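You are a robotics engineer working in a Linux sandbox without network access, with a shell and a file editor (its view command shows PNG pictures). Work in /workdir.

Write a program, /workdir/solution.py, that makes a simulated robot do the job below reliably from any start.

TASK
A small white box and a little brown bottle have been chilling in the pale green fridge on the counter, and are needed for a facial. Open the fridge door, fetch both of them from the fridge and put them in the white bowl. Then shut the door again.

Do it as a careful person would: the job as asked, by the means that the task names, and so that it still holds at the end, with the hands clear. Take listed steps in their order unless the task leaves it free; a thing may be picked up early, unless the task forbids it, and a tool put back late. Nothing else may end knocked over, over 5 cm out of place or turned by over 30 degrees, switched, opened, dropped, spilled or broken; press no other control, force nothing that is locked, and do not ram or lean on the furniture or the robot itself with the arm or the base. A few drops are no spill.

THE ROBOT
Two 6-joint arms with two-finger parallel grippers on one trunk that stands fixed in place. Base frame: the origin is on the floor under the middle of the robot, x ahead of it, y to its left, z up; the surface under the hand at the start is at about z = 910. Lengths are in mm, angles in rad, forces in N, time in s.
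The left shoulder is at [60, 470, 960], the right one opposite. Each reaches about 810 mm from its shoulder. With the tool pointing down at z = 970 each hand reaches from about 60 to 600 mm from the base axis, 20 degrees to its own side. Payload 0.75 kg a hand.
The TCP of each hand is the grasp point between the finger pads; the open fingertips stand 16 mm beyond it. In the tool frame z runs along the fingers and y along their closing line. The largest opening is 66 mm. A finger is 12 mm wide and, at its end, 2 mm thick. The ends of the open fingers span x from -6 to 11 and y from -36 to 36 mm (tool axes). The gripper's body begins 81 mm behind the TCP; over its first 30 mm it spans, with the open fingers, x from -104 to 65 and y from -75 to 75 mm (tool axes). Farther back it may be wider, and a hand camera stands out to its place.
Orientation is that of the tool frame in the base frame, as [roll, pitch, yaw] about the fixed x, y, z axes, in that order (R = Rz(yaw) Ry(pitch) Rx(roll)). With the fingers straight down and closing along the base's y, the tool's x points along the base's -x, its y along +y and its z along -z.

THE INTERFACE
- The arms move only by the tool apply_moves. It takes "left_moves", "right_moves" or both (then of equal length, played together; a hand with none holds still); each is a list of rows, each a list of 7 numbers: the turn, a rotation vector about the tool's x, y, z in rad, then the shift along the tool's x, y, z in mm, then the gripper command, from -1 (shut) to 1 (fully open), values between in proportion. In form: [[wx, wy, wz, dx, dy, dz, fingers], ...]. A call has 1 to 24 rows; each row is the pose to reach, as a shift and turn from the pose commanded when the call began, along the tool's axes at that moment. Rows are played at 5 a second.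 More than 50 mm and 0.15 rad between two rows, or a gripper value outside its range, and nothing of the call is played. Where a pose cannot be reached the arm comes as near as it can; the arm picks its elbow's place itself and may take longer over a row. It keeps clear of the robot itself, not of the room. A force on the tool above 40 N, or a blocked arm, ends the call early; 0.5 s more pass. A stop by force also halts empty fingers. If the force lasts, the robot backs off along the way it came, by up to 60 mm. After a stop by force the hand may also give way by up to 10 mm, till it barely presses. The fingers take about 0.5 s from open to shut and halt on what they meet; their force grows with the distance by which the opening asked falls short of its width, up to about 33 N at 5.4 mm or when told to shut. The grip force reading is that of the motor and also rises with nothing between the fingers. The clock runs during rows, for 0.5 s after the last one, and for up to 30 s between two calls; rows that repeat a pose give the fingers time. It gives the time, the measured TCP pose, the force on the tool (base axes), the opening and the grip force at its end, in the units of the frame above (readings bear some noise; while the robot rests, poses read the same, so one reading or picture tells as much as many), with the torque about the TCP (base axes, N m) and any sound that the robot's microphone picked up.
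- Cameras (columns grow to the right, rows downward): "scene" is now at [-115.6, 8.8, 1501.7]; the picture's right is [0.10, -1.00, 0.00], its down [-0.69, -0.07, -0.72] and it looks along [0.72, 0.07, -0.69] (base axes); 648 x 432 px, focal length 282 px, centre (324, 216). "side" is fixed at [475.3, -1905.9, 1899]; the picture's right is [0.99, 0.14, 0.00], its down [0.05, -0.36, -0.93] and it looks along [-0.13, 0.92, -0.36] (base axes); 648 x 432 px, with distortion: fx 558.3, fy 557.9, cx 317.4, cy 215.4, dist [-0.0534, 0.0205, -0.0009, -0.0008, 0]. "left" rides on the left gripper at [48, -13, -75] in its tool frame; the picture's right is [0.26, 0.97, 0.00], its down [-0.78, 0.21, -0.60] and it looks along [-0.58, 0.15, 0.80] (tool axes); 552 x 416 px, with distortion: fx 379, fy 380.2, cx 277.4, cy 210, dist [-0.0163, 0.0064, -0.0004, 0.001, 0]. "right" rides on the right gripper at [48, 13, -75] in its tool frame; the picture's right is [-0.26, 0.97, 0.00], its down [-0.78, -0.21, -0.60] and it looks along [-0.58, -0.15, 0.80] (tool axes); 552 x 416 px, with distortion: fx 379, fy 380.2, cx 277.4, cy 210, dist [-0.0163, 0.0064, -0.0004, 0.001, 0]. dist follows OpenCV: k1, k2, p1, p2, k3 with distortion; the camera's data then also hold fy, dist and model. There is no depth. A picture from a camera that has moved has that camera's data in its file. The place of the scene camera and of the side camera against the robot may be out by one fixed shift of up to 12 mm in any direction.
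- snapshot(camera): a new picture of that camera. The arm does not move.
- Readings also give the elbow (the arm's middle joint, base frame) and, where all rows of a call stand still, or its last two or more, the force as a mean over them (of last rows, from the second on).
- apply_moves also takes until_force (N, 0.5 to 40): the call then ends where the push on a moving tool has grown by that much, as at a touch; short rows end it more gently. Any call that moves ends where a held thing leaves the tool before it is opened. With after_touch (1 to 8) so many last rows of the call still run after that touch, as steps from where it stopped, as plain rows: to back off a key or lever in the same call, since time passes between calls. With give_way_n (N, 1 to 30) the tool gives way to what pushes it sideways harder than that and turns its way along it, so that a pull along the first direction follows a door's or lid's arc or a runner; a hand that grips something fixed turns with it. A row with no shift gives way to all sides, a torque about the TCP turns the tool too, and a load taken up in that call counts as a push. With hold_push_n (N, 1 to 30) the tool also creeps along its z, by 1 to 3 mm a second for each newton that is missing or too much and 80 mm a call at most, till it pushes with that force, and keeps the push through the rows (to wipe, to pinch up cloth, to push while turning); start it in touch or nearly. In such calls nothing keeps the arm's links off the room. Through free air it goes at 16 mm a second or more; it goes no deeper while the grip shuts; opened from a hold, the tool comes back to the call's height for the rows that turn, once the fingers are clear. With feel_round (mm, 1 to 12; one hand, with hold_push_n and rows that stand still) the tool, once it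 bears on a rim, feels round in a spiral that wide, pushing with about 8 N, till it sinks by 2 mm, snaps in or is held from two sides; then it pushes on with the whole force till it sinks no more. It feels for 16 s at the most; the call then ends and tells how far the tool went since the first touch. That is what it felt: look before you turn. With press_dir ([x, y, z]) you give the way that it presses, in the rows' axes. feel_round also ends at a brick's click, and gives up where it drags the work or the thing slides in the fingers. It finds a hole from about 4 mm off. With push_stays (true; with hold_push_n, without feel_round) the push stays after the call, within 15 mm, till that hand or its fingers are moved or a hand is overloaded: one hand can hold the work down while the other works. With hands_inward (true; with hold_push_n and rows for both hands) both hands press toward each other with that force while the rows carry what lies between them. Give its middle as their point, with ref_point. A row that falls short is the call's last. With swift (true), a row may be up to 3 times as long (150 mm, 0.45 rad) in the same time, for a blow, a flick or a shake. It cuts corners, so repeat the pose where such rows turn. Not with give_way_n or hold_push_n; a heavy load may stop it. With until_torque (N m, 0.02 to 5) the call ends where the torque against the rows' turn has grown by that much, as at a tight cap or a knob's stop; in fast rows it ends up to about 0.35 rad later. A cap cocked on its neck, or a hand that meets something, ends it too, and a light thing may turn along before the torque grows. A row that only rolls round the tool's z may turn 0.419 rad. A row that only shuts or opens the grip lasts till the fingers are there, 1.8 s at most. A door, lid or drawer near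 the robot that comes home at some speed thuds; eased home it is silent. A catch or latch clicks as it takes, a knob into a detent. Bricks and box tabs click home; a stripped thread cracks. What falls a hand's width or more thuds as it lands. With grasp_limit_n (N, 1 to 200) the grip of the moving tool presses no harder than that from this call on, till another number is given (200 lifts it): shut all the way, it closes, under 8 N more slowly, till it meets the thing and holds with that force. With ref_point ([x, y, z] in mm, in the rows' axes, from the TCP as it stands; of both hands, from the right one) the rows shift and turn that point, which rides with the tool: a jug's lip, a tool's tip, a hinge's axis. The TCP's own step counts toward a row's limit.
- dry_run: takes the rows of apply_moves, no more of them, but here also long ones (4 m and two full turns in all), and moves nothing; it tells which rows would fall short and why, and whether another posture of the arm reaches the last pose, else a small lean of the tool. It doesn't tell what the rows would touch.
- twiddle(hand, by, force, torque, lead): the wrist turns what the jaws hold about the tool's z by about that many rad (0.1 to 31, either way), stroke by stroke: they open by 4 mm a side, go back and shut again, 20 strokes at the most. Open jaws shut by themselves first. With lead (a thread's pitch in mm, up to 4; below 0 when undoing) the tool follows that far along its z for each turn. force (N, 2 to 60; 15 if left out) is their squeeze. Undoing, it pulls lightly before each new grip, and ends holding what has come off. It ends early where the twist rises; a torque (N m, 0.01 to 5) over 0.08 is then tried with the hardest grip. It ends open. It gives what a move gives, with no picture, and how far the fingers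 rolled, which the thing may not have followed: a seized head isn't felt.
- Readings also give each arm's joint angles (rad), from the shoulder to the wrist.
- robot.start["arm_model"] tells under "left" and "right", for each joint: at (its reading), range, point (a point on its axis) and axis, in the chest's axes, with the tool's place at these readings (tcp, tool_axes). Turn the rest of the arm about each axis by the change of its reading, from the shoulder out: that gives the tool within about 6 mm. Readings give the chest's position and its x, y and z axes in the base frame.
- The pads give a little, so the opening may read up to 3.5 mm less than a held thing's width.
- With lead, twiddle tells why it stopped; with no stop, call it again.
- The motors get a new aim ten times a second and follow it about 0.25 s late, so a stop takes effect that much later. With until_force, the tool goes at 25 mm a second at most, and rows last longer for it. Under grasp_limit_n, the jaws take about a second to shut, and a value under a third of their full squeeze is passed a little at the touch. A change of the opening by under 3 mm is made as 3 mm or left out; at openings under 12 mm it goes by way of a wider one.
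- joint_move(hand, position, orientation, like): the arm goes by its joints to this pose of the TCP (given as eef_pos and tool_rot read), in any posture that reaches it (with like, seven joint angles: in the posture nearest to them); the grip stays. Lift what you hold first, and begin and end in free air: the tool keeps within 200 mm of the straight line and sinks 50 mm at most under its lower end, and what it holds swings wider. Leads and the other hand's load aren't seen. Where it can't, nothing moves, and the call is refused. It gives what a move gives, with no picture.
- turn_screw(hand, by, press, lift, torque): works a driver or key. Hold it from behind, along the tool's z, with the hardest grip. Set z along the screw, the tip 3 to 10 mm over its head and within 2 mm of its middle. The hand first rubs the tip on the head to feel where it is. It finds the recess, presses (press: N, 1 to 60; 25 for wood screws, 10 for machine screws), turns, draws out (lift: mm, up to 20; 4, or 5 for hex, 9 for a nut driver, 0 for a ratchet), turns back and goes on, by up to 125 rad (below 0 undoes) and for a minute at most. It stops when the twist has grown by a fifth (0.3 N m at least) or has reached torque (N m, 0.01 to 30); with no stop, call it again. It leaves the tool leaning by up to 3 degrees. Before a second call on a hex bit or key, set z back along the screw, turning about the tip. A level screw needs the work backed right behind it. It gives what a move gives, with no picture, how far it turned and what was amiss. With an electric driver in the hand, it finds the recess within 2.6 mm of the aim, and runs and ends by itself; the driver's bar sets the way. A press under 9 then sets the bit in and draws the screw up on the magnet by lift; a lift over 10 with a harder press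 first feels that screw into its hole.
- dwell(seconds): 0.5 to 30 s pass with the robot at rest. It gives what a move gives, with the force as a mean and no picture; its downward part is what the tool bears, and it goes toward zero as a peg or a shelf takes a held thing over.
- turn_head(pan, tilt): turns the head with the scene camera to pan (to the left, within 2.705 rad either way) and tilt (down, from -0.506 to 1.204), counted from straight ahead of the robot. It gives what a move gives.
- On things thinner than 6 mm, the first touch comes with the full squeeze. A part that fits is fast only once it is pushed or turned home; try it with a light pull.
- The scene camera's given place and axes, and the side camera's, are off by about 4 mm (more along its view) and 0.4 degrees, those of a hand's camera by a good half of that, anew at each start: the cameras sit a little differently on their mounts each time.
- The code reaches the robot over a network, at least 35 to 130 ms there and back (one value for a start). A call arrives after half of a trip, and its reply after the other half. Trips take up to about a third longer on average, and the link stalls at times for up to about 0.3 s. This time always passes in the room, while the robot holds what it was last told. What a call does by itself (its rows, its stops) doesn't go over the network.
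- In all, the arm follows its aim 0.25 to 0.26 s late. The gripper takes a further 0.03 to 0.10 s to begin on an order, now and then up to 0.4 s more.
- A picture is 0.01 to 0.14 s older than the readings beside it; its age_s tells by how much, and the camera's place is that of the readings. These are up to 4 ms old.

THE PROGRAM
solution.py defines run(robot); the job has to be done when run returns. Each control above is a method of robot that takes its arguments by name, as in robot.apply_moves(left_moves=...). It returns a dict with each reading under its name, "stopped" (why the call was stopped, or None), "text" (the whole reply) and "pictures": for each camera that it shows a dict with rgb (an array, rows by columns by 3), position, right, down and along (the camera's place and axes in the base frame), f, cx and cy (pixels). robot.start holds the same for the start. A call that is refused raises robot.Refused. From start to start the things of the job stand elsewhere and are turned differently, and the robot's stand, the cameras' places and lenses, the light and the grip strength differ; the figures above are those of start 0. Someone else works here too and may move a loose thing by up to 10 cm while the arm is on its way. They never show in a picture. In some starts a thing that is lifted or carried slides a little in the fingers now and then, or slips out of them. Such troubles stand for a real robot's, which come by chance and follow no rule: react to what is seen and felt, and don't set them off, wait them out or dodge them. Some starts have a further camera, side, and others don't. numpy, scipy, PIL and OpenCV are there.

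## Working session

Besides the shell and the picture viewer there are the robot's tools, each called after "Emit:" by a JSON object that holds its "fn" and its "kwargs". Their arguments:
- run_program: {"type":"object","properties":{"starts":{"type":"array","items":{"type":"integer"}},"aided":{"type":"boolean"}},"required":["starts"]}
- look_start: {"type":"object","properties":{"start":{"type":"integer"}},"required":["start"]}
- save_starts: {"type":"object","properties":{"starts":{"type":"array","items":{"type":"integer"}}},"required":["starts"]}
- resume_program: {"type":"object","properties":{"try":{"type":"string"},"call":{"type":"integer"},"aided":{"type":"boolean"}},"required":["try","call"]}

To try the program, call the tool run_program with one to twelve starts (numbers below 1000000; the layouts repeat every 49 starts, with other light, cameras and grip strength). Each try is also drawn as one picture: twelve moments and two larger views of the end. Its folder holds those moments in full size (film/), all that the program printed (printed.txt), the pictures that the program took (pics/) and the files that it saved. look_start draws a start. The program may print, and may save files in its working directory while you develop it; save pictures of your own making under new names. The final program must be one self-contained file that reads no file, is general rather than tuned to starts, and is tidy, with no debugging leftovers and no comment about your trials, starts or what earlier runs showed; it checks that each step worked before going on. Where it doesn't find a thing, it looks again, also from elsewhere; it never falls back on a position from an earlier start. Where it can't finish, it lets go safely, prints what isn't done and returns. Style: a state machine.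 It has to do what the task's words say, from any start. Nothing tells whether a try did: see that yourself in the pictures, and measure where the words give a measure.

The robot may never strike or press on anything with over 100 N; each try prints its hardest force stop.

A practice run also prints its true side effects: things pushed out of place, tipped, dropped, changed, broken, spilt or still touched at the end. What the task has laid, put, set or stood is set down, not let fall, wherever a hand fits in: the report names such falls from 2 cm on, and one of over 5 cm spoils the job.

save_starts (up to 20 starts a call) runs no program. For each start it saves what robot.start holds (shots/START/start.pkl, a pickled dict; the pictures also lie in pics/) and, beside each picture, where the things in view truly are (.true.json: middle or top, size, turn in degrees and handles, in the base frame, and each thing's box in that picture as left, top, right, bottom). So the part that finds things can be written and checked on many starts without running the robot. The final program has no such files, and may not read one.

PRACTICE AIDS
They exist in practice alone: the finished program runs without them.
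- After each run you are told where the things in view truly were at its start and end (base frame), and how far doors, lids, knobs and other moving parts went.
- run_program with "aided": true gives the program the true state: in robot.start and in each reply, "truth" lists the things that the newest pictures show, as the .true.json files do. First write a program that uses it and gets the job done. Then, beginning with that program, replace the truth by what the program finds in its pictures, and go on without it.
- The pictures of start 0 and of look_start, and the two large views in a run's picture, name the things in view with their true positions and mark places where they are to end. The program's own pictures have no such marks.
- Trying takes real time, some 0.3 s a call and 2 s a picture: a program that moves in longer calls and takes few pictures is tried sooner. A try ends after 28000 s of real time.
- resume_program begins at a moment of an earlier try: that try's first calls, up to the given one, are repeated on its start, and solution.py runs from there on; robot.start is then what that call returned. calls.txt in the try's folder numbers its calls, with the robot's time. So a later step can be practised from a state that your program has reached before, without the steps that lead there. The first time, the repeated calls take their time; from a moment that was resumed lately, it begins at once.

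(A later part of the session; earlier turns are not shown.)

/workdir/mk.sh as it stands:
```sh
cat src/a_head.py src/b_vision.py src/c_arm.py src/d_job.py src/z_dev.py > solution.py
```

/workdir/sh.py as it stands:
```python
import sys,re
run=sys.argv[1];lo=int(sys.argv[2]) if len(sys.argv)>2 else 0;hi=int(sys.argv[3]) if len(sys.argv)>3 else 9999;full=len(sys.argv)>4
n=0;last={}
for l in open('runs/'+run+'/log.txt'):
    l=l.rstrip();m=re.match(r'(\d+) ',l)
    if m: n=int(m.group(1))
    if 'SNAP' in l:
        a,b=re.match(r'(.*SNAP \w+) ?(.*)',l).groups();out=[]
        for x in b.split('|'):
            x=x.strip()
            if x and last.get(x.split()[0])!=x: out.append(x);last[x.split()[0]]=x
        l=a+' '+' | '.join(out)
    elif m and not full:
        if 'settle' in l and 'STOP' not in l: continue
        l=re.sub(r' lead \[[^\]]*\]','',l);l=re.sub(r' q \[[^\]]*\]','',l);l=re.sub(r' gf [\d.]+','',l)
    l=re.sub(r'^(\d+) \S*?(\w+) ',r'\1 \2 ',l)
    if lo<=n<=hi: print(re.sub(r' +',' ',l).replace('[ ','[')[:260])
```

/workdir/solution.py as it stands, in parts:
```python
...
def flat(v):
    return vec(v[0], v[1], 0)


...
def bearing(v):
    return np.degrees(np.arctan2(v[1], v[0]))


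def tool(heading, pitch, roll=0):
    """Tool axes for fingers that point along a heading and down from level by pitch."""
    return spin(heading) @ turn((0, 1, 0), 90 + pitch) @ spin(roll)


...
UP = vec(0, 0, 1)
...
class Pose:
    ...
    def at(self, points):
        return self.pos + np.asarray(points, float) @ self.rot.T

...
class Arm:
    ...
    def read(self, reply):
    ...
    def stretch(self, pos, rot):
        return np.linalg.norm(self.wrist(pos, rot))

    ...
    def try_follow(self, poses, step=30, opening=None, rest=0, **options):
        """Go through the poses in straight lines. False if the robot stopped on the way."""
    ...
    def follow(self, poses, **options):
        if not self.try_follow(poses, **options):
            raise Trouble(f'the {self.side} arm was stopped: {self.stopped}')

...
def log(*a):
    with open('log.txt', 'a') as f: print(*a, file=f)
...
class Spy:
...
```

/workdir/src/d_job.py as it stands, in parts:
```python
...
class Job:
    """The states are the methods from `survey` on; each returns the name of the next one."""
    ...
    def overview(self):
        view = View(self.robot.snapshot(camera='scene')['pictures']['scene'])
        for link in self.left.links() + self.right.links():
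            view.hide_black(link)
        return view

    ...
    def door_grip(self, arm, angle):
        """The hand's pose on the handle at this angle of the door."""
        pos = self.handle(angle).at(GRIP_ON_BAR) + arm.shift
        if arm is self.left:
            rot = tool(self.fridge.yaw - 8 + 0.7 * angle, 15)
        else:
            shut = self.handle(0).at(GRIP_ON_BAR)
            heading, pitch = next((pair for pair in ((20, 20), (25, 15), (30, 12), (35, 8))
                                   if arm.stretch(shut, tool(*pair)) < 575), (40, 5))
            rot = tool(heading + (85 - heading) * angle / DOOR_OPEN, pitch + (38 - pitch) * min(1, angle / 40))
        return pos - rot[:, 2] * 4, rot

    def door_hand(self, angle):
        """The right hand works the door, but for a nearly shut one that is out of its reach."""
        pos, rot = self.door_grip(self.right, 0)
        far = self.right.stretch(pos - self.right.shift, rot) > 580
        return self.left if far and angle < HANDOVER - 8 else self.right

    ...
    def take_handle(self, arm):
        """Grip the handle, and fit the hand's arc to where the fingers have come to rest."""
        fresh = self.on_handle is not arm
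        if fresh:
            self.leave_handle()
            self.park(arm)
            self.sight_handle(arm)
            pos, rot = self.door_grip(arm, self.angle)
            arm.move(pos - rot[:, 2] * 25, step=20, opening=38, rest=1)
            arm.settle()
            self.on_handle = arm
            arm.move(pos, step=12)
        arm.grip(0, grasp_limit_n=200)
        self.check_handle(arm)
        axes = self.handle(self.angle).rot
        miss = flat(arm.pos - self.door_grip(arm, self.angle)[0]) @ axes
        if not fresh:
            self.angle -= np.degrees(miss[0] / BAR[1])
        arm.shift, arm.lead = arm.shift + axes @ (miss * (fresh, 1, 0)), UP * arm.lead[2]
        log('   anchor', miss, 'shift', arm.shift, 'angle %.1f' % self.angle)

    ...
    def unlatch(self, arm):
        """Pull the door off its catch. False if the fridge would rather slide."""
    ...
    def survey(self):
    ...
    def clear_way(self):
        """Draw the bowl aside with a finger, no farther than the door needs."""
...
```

View /workdir/m.png

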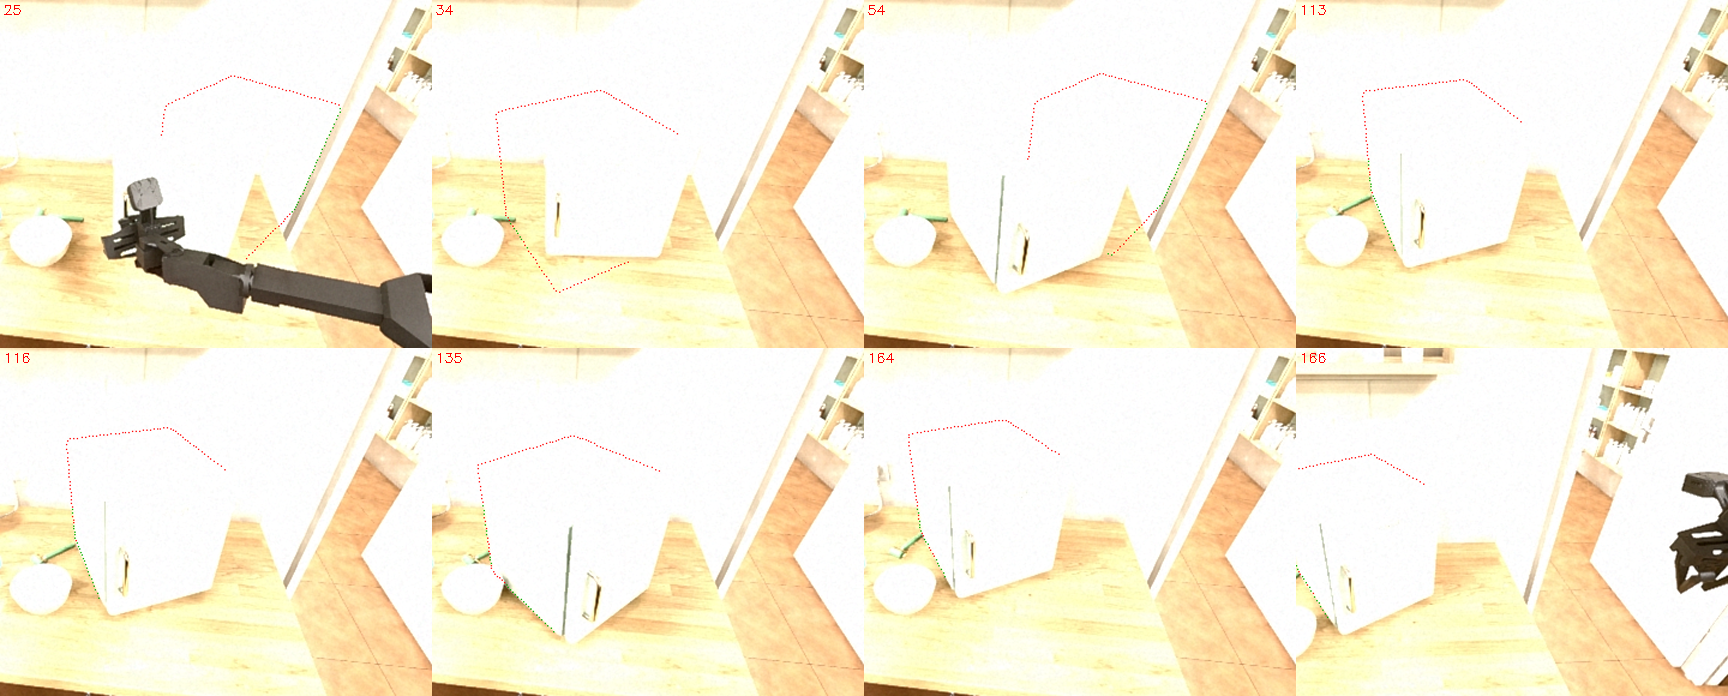

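```bash
cd /workdir && cat > x2.py <<'E'

def hold(j, arm):
    spot = j.fridge.at((-85, 112 * arm.sign, 325)) + arm.shift
    rot = tool(bearing(spot - arm.shoulder) - 10 * arm.sign, 20)
    for pitch in (35, 30, 25, 20, 15, 10, 5):
        rot = tool(bearing(spot - arm.shoulder) - 10 * arm.sign, pitch)
        if arm.stretch(spot + UP * 40, rot) < 590: break
    log('   hold pitch', pitch, arm.stretch(spot, rot))
    arm.follow([(spot - flat(rot[:, 2]) * 170 + UP * 50, rot), (spot + UP * 45, rot), (spot + UP * 25, rot)], step=40, opening=0)
    arm.try_follow([(arm.goal, rot)], rest=19, hold_push_n=12, press_dir=(-UP @ rot).tolist(), push_stays=True)
    log(j.robot.last['text'])

def run(robot):
    robot = Spy(robot); j = Job(robot); j.survey(); j.clear_way()
    arm = j.door_hand(0); helper = j.right if arm is j.left else j.left
    j.take_handle(arm)
    hold(j, helper)
    j.overview()
    free = j.unlatch(arm); log('   free', free)
    log(robot.dwell(seconds=0.5)['text'])
    helper.try_follow([(helper.goal + UP * 70, helper.goal_rot)])
    helper.try_follow([(helper.goal - flat(helper.goal_rot[:, 2]) * 170, helper.goal_rot)])
    j.overview()
E
python3 - <<'E'
def sub(f,a,b):
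    s=open(f).read(); assert s.count(a)==1,(f,a,s.count(a)); open(f,'w').write(s.replace(a,b))
D='/workdir/src/d_job.py'
sub(D,"return pos - rot[:, 2] * 4, rot","return pos - rot[:, 2] * 1, rot")
sub(D,"step=20, opening=38, rest=1)","step=20, opening=32, rest=1)")
E
sh mk.sh; cat x2.py >> solution.py
```

```text
(no output)
```

Emit:
{"fn": "run_program", "kwargs": {"starts": [46,8,29,17], "aided": true}}

```text
start 46: the program ran to its end; ended at 39 s after 32 calls; force stops 0; side effects: mini fridge door is still touched; picture: runs/018_start46/film.png
truly, at the start (base frame, mm): skincare fridge door middle [463.0, -49.0, 1070.0], turned to 0.0 degrees (shut 0.0, open 115.0); manicure soak bowl middle [429.0, 246.0, 938.0], turned -179.0 degrees; skincare fridge power switch middle [530.0, -189.0, 960.0], turned to -10.0 degrees (shut -10.0, open 10.0); skincare fridge middle [620.0, -50.0, 1065.0], turned -90.0 degrees; jade roller middle [550.0, 233.0, 918.0], turned 180.0 degrees; cooling globe middle [400.0, 410.0, 972.0], turned 90.0 degrees; jade roller stone middle [550.0, 295.0, 921.0], turned to 1.6 degrees (shut 0.0, open 360.0)
truly, at the end (base frame, mm): skincare fridge door middle [445.0, -50.0, 1070.0], turned to 7.0 degrees (shut 0.0, open 115.0); manicure soak bowl middle [429.0, 246.0, 938.0], turned -179.0 degrees; skincare fridge middle [619.0, -49.0, 1065.0], turned -89.0 degrees; jade roller middle [550.0, 233.0, 918.0], turned 180.0 degrees; skincare fridge power switch middle [530.0, -189.0, 960.0], turned to -10.0 degrees (shut -10.0, open 10.0); jade roller stone middle [550.0, 295.0, 921.0], turned to 1.6 degrees (shut 0.0, open 360.0); cooling globe middle [400.0, 410.0, 972.0], turned 90.0 degrees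; foot balm tube middle [717.0, 125.0, 1525.0], turned -89.0 degrees; salt scrub jar middle [741.0, 239.0, 1485.0], turned -91.0 degrees; cooling globe middle [520.0, 410.0, 972.0], turned 90.0 degrees; foot balm tube middle [720.0, 32.0, 1525.0], turned -89.0 degrees; salt scrub jar middle [742.0, 352.0, 1485.0], turned -91.0 degrees; skincare fridge cord middle [793.0, 57.0, 938.0]; coconut oil bottle middle [430.0, 510.0, 979.0], turned -90.0 degrees; skincare fridge plug middle [834.0, 70.0, 1050.0], turned -90.0 degrees
truly, parts that move: skincare fridge door turns from 0 (shut) to 115 (open) degrees: 0 at the start, 0 to 7 on the way, 7 at the end; skincare fridge power switch turns from -10 (shut) to 10 (open) degrees: -10 at the start, -10 to -10 on the way, -10 at the end; jade roller stone turns from 0 (shut) to 360 (open) degrees: 1.6 at the start, 1.6 to 1.6 on the way, 1.6 at the end

start 8: the program ran to its end; ended at 41 s after 36 calls; force stops 0; side effects: mini fridge door is still touched; picture: runs/018_start8/film.png
truly, at the start (base frame, mm): skincare fridge door middle [563.0, 51.0, 1070.0], turned to 0.0 degrees (shut 0.0, open 115.0); manicure soak bowl middle [520.0, 339.0, 938.0], turned 76.0 degrees; cooling globe middle [500.0, 510.0, 972.0], turned 90.0 degrees
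truly, at the end (base frame, mm): skincare fridge door middle [548.0, 47.0, 1070.0], turned to 0.1 degrees (shut 0.0, open 115.0); manicure soak bowl middle [520.0, 339.0, 938.0], turned 76.0 degrees; skincare fridge middle [705.0, 65.0, 1065.0], turned -83.0 degrees; jade roller stone middle [650.0, 395.0, 921.0], turned to 1.6 degrees (shut 0.0, open 360.0); cooling globe middle [500.0, 510.0, 972.0], turned 90.0 degrees; cooling globe middle [620.0, 510.0, 972.0], turned 90.0 degrees; skincare fridge cord middle [887.0, 175.0, 941.0]
truly, parts that move: skincare fridge door turns from 0 (shut) to 115 (open) degrees: 0 at the start, 0 to 0.1 on the way, 0.1 at the end; jade roller stone turns from 0 (shut) to 360 (open) degrees: 1.6 at the start, 1.6 to 1.6 on the way, 1.6 at the end; prep room light switch rocker turns from -7 (shut) to 7 (open) degrees: 7 at the start, 7 to 7 on the way, 7 at the end

start 29: the program ran to its end; ended at 36 s after 30 calls; force stops 0; side effects: mini fridge door is still touched; picture: runs/018_start29/film.png
truly, at the start (base frame, mm): skincare fridge door middle [513.0, -99.0, 1070.0], turned to 0.0 degrees (shut 0.0, open 115.0); manicure soak bowl middle [405.0, 193.0, 938.0], turned -114.0 degrees; coconut oil bottle middle [480.0, 460.0, 979.0], turned -90.0 degrees; almond oil bottle middle [480.0, 560.0, 979.0], turned -90.0 degrees; cooling globe middle [450.0, 360.0, 972.0], turned 90.0 degrees; teal wax pot middle [450.0, 680.0, 954.0], turned 90.0 degrees; cooling globe middle [570.0, 360.0, 972.0], turned 90.0 degrees; skincare fridge middle [670.0, -100.0, 1065.0], turned -90.0 degrees; massage oil warmer power switch middle [676.0, 505.0, 945.0], turned to -10.0 degrees (shut -10.0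, open 10.0); jade roller stone middle [600.0, 245.0, 921.0], turned to 1.6 degrees (shut 0.0, open 360.0)
truly, at the end (base frame, mm): skincare fridge door middle [494.0, -97.0, 1070.0], turned to 7.7 degrees (shut 0.0, open 115.0); manicure soak bowl middle [405.0, 193.0, 938.0], turned -114.0 degrees; jade roller middle [600.0, 183.0, 918.0], turned 180.0 degrees; skincare fridge middle [669.0, -100.0, 1065.0], turned -91.0 degrees; jade roller stone middle [600.0, 245.0, 921.0], turned to 1.6 degrees (shut 0.0, open 360.0); cooling globe middle [450.0, 360.0, 972.0], turned 90.0 degrees; foot balm tube middle [767.0, 75.0, 1525.0], turned -89.0 degrees; salt scrub jar middle [791.0, 189.0, 1485.0], turned -91.0 degrees; cooling globe middle [570.0, 360.0, 972.0], turned 90.0 degrees; foot balm tube middle [770.0, -18.0, 1525.0], turned -89.0 degrees; salt scrub jar middle [792.0, 302.0, 1485.0], turned -91.0 degrees; foot balm tube middle [770.0, -101.0, 1525.0], turned -89.0 degrees
truly, parts that move: skincare fridge door turns from 0 (shut) to 115 (open) degrees: 0 at the start, 0 to 7.7 on the way, 7.7 at the end; massage oil warmer power switch turns from -10 (shut) to 10 (open) degrees: -10 at the start, -10 to -10 on the way, -10 at the end; jade roller stone turns from 0 (shut) to 360 (open) degrees: 1.6 at the start, 1.6 to 1.6 on the way, 1.6 at the end

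start 17: the program ran to its end; ended at 39 s after 32 calls; force stops 0; side effects: mini fridge door is still touched; picture: runs/018_start17/film.png
truly, at the start (base frame, mm): skincare fridge door middle [563.0, 1.0, 1070.0], turned to 0.0 degrees (shut 0.0, open 115.0); manicure soak bowl middle [404.0, 213.0, 938.0], turned 94.0 degrees; eye gel box middle [600.0, -20.0, 1010.0], turned 90.0 degrees; cooling globe middle [500.0, 460.0, 972.0], turned 90.0 degrees; coconut oil bottle middle [530.0, 560.0, 979.0], turned -90.0 degrees; almond oil bottle middle [530.0, 660.0, 979.0], turned -90.0 degrees; cooling globe middle [620.0, 460.0, 972.0], turned 90.0 degrees; skincare fridge power switch middle [630.0, -139.0, 960.0], turned to -10.0 degrees (shut -10.0, open 10.0); teal wax pot middle [500.0, 780.0, 954.0], turned 90.0 degrees; jade roller stone middle [650.0, 345.0, 921.0], turned to 1.6 degrees (shut 0.0, open 360.0)
truly, at the end (base frame, mm): skincare fridge door middle [542.0, 3.0, 1070.0], turned to 8.3 degrees (shut 0.0, open 115.0); manicure soak bowl middle [404.0, 213.0, 938.0], turned 94.0 degrees; eye gel box middle [598.0, -19.0, 1010.0], turned 89.0 degrees; skincare fridge middle [719.0, -1.0, 1065.0], turned -91.0 degrees; jade roller middle [650.0, 283.0, 918.0], turned -180.0 degrees; skincare fridge power switch middle [627.0, -139.0, 960.0], turned to -10.0 degrees (shut -10.0, open 10.0); jade roller stone middle [650.0, 345.0, 921.0], turned to 1.6 degrees (shut 0.0, open 360.0); cooling globe middle [500.0, 460.0, 972.0], turned 90.0 degrees; cooling globe middle [620.0, 460.0, 972.0], turned 90.0 degrees; foot balm tube middle [817.0, 176.0, 1525.0], turned -89.0 degrees; salt scrub jar middle [841.0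, 290.0, 1485.0], turned -91.0 degrees; foot balm tube middle [820.0, 82.0, 1525.0], turned -89.0 degrees; salt scrub jar middle [841.0, 403.0, 1485.0], turned -91.0 degrees; coconut oil bottle middle [530.0, 560.0, 979.0], turned -90.0 degrees; skincare fridge plug middle [934.0, 120.0, 1050.0], turned -90.0 degrees
truly, parts that move: skincare fridge door turns from 0 (shut) to 115 (open) degrees: 0 at the start, 0 to 8.3 on the way, 8.3 at the end; skincare fridge power switch turns from -10 (shut) to 10 (open) degrees: -10 at the start, -10 to -10 on the way, -10 at the end; jade roller stone turns from 0 (shut) to 360 (open) degrees: 1.6 at the start, 1.6 to 1.6 on the way, 1.6 at the end
```

```bash
cd /workdir && for s in 46 8; do python3 sh.py 018_start$s 12 40 | grep -v -E '^(left|right)_(tool|moment|grip|finger|joint|elbow)|^(chest|head|time_s|truth)' | cut -c1-230; done; for s in 29 17; do python3 sh.py 018_start$s | grep -E 'hold|advance|grip|free|far' | cut -c1-250; done
```

```text
12 look SNAP right 
 handle near [37.3 -11.6 -9.4] q0.71 shift [23.1 -15.4 0. ]
13 take_handle r t16 at [405.9 36.4 1067.8] err [0.7 1.6 1.9] F [-8.6 -16.6 -2.5] w 32.1
16 take_handle r t20 at [426.7 41.5 1056.3] err [-0.6 -1.4 -1. ] F [-8.6 -18.4 -2.1] w 32.1
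17 grip r t21 at [427.5 41.1 1056.6] err [0.2 -1.8 -0.7] F [-7.6 -15.2 0. ] w 11.9
 anchor [0.2 -1.8 0. ] shift [23.3 -17.2 0. ] angle 0.0
 hold pitch 20 550.2888545095282
18 hold l t24 at [518.5 66.1 1269.1] err [0.4 4.7 9.1] F [4.8 -2.8 9.1] w 0.0
19 hold l t29 at [516.7 66.7 1225.6] err [-1.4 5.3 -34.4] F [13.6 -9.5 20.6] w 0.0
left_eef_pos: [516.7, 66.7, 1225.6]
left_contact_force: [13.6, -9.5, 20.6]
left_mean force: [14.48, -9.87, 15.74]
left_still pressing with: 12
right_eef_pos: [427.8, 41.3, 1056.5]
right_contact_force: [-6.4, -11.7, 1.1]
right_mean force: [-7.21, -12.96, 0.92]
left joints allow a turn about the tool's z of: [2.443, -3.491]
20 overview SNAP scene door [463, -49, 1070] -0.0
21 unlatch r t30 at [427.1 40.7 1056.6] err [10.8 -2.9 -0.7] F [16.2 18.3 5.7] w 11.9
 advance 0.4 T 7.7
22 unlatch r t31 at [426. 39.8 1056.5] err [16.8 -6.3 -0.8] F [22.2 19.7 5. ] w 11.9
 advance 1.5 T 12.6
23 unlatch r t32 at [423.8 38.8 1056.5] err [21.8 -9.9 -0.8] F [24.1 17.2 3.7] w 11.9
 advance 3.7 T 15.3
24 unlatch r t32 at [414.9 38.6 1056.1] err [20. -12.6 -1.2] F [11.8 3.1 4. ] w 11.9
 advance 12.6 T 9.6
25 unlatch r t33 at [407.3 36.9 1056.5] err [10.8 -7.6 -0.9] F [6.3 9.2 6.1] w 11.9
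 advance 20.2 T 2.2
26 unlatch r t34 at [401.8 35.3 1057. ] err [6.5 -4.4 -0.4] F [3.8 7.7 4.8] w 11.9
 advance 25.7 T 0.5
27 unlatch r t35 at [396.9 34.2 1057.4] err [2.7 -0.3 -0. ] F [5.5 14.6 4.9] w 11.9
 advance 30.6 T -0.7
28 overview SNAP scene door [446, -50, 1070] 6.8 | fridge [619, -49, 1065] -89.0
 slid 3.1 q0.32
 free True
left_eef_pos: [515.3, 67.4, 1225.6]
left_contact_force: [11.4, -6.6, 21.8]
left_mean force: [12.41, -8.08, 22.46]
left_still pressing with: 12
right_eef_pos: [396.8, 34.2, 1057.4]
right_contact_force: [4.7, 12.0, 6.2]
right_mean force: [4.61, 13.86, 5.65]
30 l t38 at [509.4 71.1 1257.9] err [-8.7 9.7 -72.1] F [-16.4 11.6 -12.7] w 0.0
31 l t39 at [425.1 186. 1260.2] err [6. -0.8 -69.8] F [11.8 -7.7 7.7] w 0.0
32 overview SNAP scene door [445, -50, 1070] 7.0
12 sight_handle l t14 at [473.3 198.9 1068.2] err [-3. 3.4 -4.6] F [-10.7 7.4 -0.9] w 66.0
14 look SNAP left 
 handle near [10.3 34.1 -10.4] q0.80 shift [5.1 34.5 0. ]
15 take_handle l t16 at [509.3 187.2 1061.9] err [-0.3 -1.2 -1.8] F [-11.1 9. -0.7] w 31.9
16 take_handle l t18 at [533.8 183.9 1055.9] err [0.3 -1.1 -1.4] F [-10.9 7.6 0.8] w 31.9
17 grip l t19 at [534.7 181.4 1056.1] err [1.2 -3.6 -1.2] F [-9.8 4.4 2.1] w 11.5
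 anchor [1.2 -3.6 0. ] shift [6.3 30.9 0. ] angle 0.0
 hold pitch 5 587.4348731504217
18 hold r t23 at [644.2 -71. 1258.8] err [2.8 1.1 -1.2] F [-17.7 -7.6 -7.1] w 0.0
19 hold r t28 at [641.7 -76.1 1229. ] err [0.3 -4. -31. ] F [19. 5.7 15.4] w 0.0
left_eef_pos: [534.9, 181.3, 1056.0]
left_contact_force: [-10.4, 3.9, 1.9]
left_mean force: [-10.86, 4.61, 2.1]
right_eef_pos: [641.7, -76.1, 1229.0]
right_contact_force: [19.0, 5.7, 15.4]
right_mean force: [20.74, 8.02, 12.84]
right_still pressing with: 12
right joints allow a turn about the tool's z of: [3.84, -2.269]
20 overview SNAP scene door [563, 51, 1070] -0.0
21 unlatch l t29 at [533.7 181.9 1056.2] err [5.2 1.6 -1.1] F [17. -5.4 1.7] w 11.5
 advance 1.0 T 1.7
22 unlatch l t30 at [533.2 181.9 1056.3] err [6.9 2.7 -1. ] F [22.2 -9. 1. ] w 11.5
 advance 1.5 T 1.9
23 unlatch l t31 at [531.7 181.1 1056.1] err [7.6 2.9 -1.2] F [22.5 -10.2 2.3] w 11.5
 advance 3.0 T 1.7
24 unlatch l t31 at [530.6 181.3 1055.7] err [8.7 4.2 -1.6] F [30.2 -14.3 3.5] w 11.5
 advance 4.1 T 2.2
25 unlatch l t32 at [529.3 180.9 1055.9] err [9.6 4.9 -1.4] F [29.3 -14.8 2.9] w 11.5
 advance 5.4 T 2.0
26 unlatch l t33 at [526.6 179.8 1055.8] err [9.1 4.9 -1.5] F [26.3 -11.1 2.8] w 11.5
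 advance 8.1 T 2.2
27 unlatch l t34 at [525.1 179.5 1055.4] err [9.8 5.7 -1.9] F [29.2 -13.4 2.6] w 11.5
 advance 9.6 T 2.2
28 unlatch l t35 at [524. 178.9 1055.4] err [10.9 6.2 -1.9] F [28.7 -12.7 2.4] w 11.5
 advance 10.7 T 2.3
29 unlatch l t36 at [516.5 176.2 1054.8] err [3.4 2.6 -2.5] F [9. 0.8 0.2] w 11.5
 advance 18.2 T 1.5
30 unlatch l t37 at [510.3 174. 1054.7] err [3.2 -0.6 -2.6] F [15.9 -5. 0.4] w 11.5
 advance 24.4 T 1.6
31 unlatch l t37 at [503.5 171.4 1054.3] err [2.2 -3.8 -3. ] F [18.8 -8. 0. ] w 11.8
 advance 31.2 T 1.5
32 overview SNAP scene door [547, 47, 1070] 0.1 | fridge [704, 65, 1066] -83.0
 slid 3.9 q0.63
 free True
left_eef_pos: [503.1, 171.5, 1054.3]
left_contact_force: [17.1, -6.1, 0.1]
left_mean force: [16.91, -6.42, -0.1]
right_eef_pos: [636.7, -74.4, 1228.3]
right_contact_force: [15.2, 6.2, 17.2]
right_mean force: [15.63, 5.75, 16.52]
right_still pressing with: 12
34 r t40 at [623.5 -81.3 1218.8] err [-17.9 -9.2 -111.2] F [19.9 9.8 2.8] w 0.0
35 r t41 at [527.9 -184.8 1255.7] err [7.5 5.8 -74.3] F [12.4 7.4 4.7] w 0.0
36 overview SNAP scene door [548, 47, 1070] 0.1 | fridge [705, 65, 1065] -83.0
 far look 230 leeway 46
 handle far [-13.6 51.2 28.4] q0.80
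15 grip r t17 at [454.9 38.4 1058.3] err [3. -3.6 1. ] F [-11.8 -24.4 0.3] w 8.5
 hold pitch 5 586.1845554449745
16 hold l t22 at [582. -8.9 1253.1] err [3.4 -4.2 -6.9] F [7.3 -3.5 5.7] w 0.0
17 hold l t26 at [577. -3.4 1243.8] err [-1.6 1.3 -16.2] F [25.9 -15.3 21.4] w 0.0
left_grip_width: 0.0
right_grip_width: 8.5
 advance 1.3 T 5.5
 advance 2.2 T 11.6
 advance 9.5 T 6.9
 advance 12.9 T 7.8
 advance 20.0 T 2.1
 advance 25.5 T 0.7
 advance 31.6 T -1.1
 free True
left_grip_width: 0.0
right_grip_width: 8.5
 far look 230 leeway 24
 handle far [3.4 -19.9 -6.5] q0.78
15 grip r t18 at [514.3 104.9 1058.3] err [0.7 -0.6 1.2] F [-13.4 -18.7 3. ] w 12.6
 hold pitch 10 561.6696068979055
16 hold l t22 at [626.6 126.9 1262.4] err [1.3 -0. 2.4] F [8. -3.2 9.6] w 0.0
17 hold l t26 at [624.9 128.4 1229.5] err [-0.4 1.5 -30.5] F [24.6 -8.3 20.1] w 0.0
left_grip_width: 0.0
right_grip_width: 12.3
 advance 1.1 T 6.1
 advance 3.0 T 8.4
 advance 5.0 T 7.4
 advance 8.3 T 8.2
 advance 10.8 T 9.1
 advance 14.0 T 9.6
 advance 20.3 T 3.8
 advance 27.2 T 0.5
 advance 33.8 T -2.3
 free True
left_grip_width: 0.0
right_grip_width: 12.0
```

View /workdir/runs/018_start8/film.png

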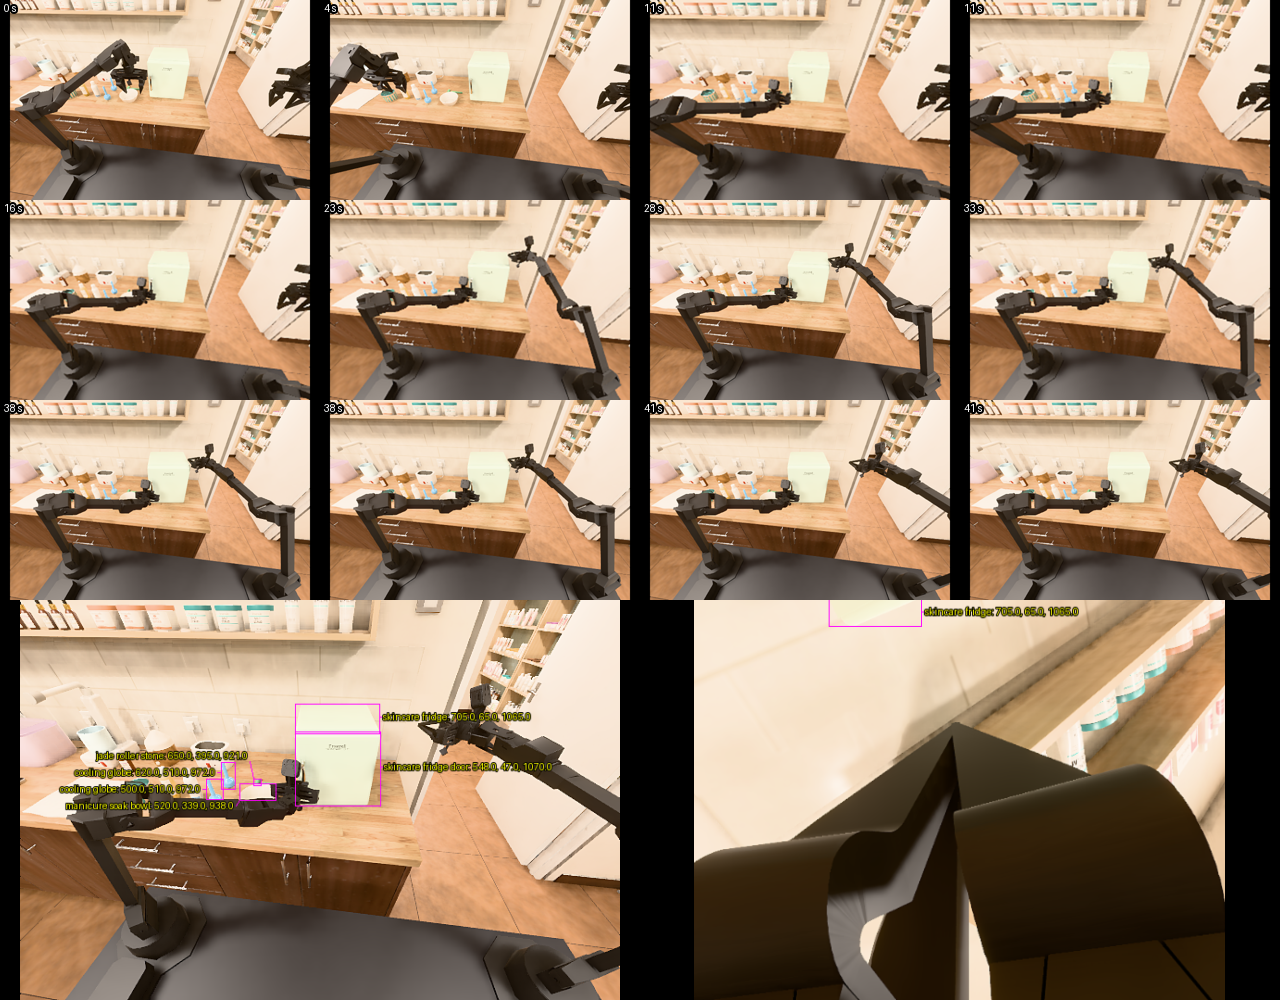

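```bash
cd /workdir && for r in 017_start8 015_start8 014_start8 018_start17 018_start29; do echo $r; python3 sh.py $r | grep -E 'unlatch [lr]|anchor|swing l' | head -14 | cut -c1-130; done; ls runs/014_start8
```

```text
017_start8
 anchor [0.3 -3.4 0. ] shift [5.5 31.5 0. ] angle 0.0
18 unlatch l t20 at [529.9 182.6 1056.3] err [5.2 1.3 -1.7] F [20.4 -8.3 3. ] w 11.5
19 unlatch l t20 at [529.1 182.9 1056.5] err [6.6 2.7 -1.5] F [26.8 -13.2 2.9] w 11.8
20 unlatch l t21 at [527.9 182.7 1056.3] err [7.7 3.6 -1.7] F [24.6 -10.7 1.4] w 11.8
21 unlatch l t22 at [526. 182.5 1056.1] err [8. 4.5 -1.9] F [19.5 -8.2 2.5] w 11.5
22 unlatch l t23 at [521.6 181.3 1055.9] err [5.8 4.4 -2.1] F [13.9 -5. 1.7] w 11.5
23 unlatch l t24 at [519.9 181.2 1055.9] err [6.3 5.4 -2.1] F [13.2 -4.5 1.3] w 11.5
24 unlatch l t24 at [518. 180.9 1055.9] err [6.7 6.2 -2.1] F [11.9 -3.6 1.3] w 11.5
25 unlatch l t25 at [510.1 179.3 1055.3] err [0.3 4.2 -2.7] F [-4.3 8.3 0.1] w 11.5
26 unlatch l t26 at [504. 178. 1054.8] err [0.4 2.3 -3.2] F [-1. 5.7 -0.6] w 11.5
27 unlatch l t27 at [498.6 177. 1054.5] err [1.2 1.1 -3.5] F [3. 0. 1.2] w 11.5
 anchor [0.2 0.7 0. ] shift [5.4 32.1 0. ] angle 8.0
30 swing l t30 at [419.6 141.4 1051.9] err [-0.7 0.6 -6.1] F [-3.3 12.3 0.2] w 11.8
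 anchor [3.4 -3.7 0. ] shift [-14.8 26. 0. ] angle 28.3
015_start8
14 unlatch l t17 at [531.3 182.3 1054. ] err [5.3 1.6 1. ] F [22.3 -11.3 3. ] w 11.5
15 unlatch l t18 at [530.8 182.4 1054.1] err [7.1 2.8 1.1] F [23.8 -10.7 1.2] w 11.5
16 unlatch l t18 at [529.9 182.3 1054.1] err [8.4 3.8 1.1] F [26.5 -11.4 1.7] w 11.5
17 unlatch l t19 at [525.4 181.4 1053.6] err [6.1 4. 0.6] F [13.1 -5.8 3.3] w 11.8
18 unlatch l t20 at [523.3 181. 1053.6] err [6.2 4.7 0.6] F [12.5 -4.9 2.3] w 11.5
19 unlatch l t21 at [520.9 180.5 1053.5] err [6.1 5.3 0.5] F [12.7 -4.4 2.5] w 11.5
20 unlatch l t22 at [513.5 179. 1053. ] err [1.8 3.9 0. ] F [-2.4 7.4 -0.1] w 11.5
21 unlatch l t22 at [507.6 177.8 1052.9] err [2.4 2.4 -0.1] F [6.2 -2.1 0.2] w 11.5
22 unlatch l t23 at [499.8 176.4 1052.4] err [1.1 1.1 -0.6] F [0.3 2.8 0.3] w 11.5
25 swing l t27 at [421.6 141.4 1049.9] err [-0.1 1.9 -3.1] F [-4.1 14.1 -0.3] w 11.8
120 swing l t147 at [506.1 179.1 1052.2] err [0.2 -1.3 3.6] F [5.1 -8.1 5. ] w 11.5
014_start8
16 unlatch l t17 at [535.3 181.5 1045.9] err [4.5 0.6 1.1] F [8.6 1.4 -0.5] w 10.8
17 unlatch l t18 at [528. 180.5 1045.2] err [5.6 1. 0.4] F [5.8 -1.7 1.8] w 10.8
18 unlatch l t19 at [522.2 179.7 1044.7] err [8.2 1.9 -0.1] F [10.7 -4.6 1. ] w 10.8
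19 unlatch l t20 at [512.7 177.6 1044.2] err [6.9 1.8 -0.6] F [6.4 -1.3 1.1] w 10.8
21 swing l t22 at [432. 144.3 1041.7] err [3.3 3.4 -3.1] F [-7.5 17.4 0.1] w 9.0
018_start17
 anchor [0.7 -0.6 0. ] shift [2.8 -18.4 0. ] angle 0.0
19 unlatch r t27 at [513.2 105.1 1057.9] err [9.6 -3.2 0.8] F [24.1 26.7 1.7] w 12.3
20 unlatch r t28 at [511.3 105.3 1057.6] err [14.4 -6.5 0.5] F [18.3 13.3 0.9] w 12.3
21 unlatch r t29 at [509.3 105.3 1057.3] err [19.1 -9.9 0.2] F [17.5 13.9 2.7] w 12.3
22 unlatch r t30 at [506. 104.9 1057.4] err [22.4 -13.8 0.3] F [14.9 8.3 3.5] w 12.6
23 unlatch r t31 at [503.5 105.2 1057.1] err [26.6 -16.9 -0. ] F [15.8 7.9 2.6] w 12.6
24 unlatch r t32 at [500.3 105.6 1057. ] err [30.1 -20. -0.1] F [15. 5.8 2.8] w 12.6
25 unlatch r t32 at [494. 104.7 1058.7] err [16.2 -9.9 1.5] F [11.3 10.8 1.5] w 12.3
26 unlatch r t34 at [487.1 102.9 1059.4] err [7.7 -3.7 2.2] F [10.3 15.4 3.8] w 12.3
27 unlatch r t35 at [480.5 101.6 1060.2] err [-0.5 3.3 3. ] F [6.5 14.7 1.8] w 12.3
018_start29
 anchor [3. -3.6 0. ] shift [-9.8 44.4 0. ] angle 0.0
19 unlatch r t27 at [453.6 39. 1058.2] err [9.7 -2.3 0.9] F [18.3 25. 7.2] w 8.5
20 unlatch r t28 at [452.7 38.8 1058.2] err [15.9 -5.3 0.9] F [23.1 20.8 3.4] w 8.5
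21 unlatch r t29 at [445.4 38.5 1058.6] err [15.6 -8.5 1.3] F [13.3 11.5 4.5] w 8.5
22 unlatch r t30 at [442. 38.1 1058.6] err [19.2 -11.7 1.3] F [12.7 8.3 5.4] w 8.5
23 unlatch r t30 at [434.9 36.9 1058.3] err [10.8 -5.9 0.9] F [7.8 11.3 6.4] w 8.5
24 unlatch r t31 at [429.4 35.5 1058. ] err [6.6 -2.2 0.6] F [7.5 13.8 5.1] w 8.5
25 unlatch r t32 at [423.3 34. 1057.6] err [1.8 1.6 0.2] F [7.1 17.2 6.1] w 8.5
calls.txt
film
film.png
log.pkl
log.txt
pics
printed.txt
solution.py
```

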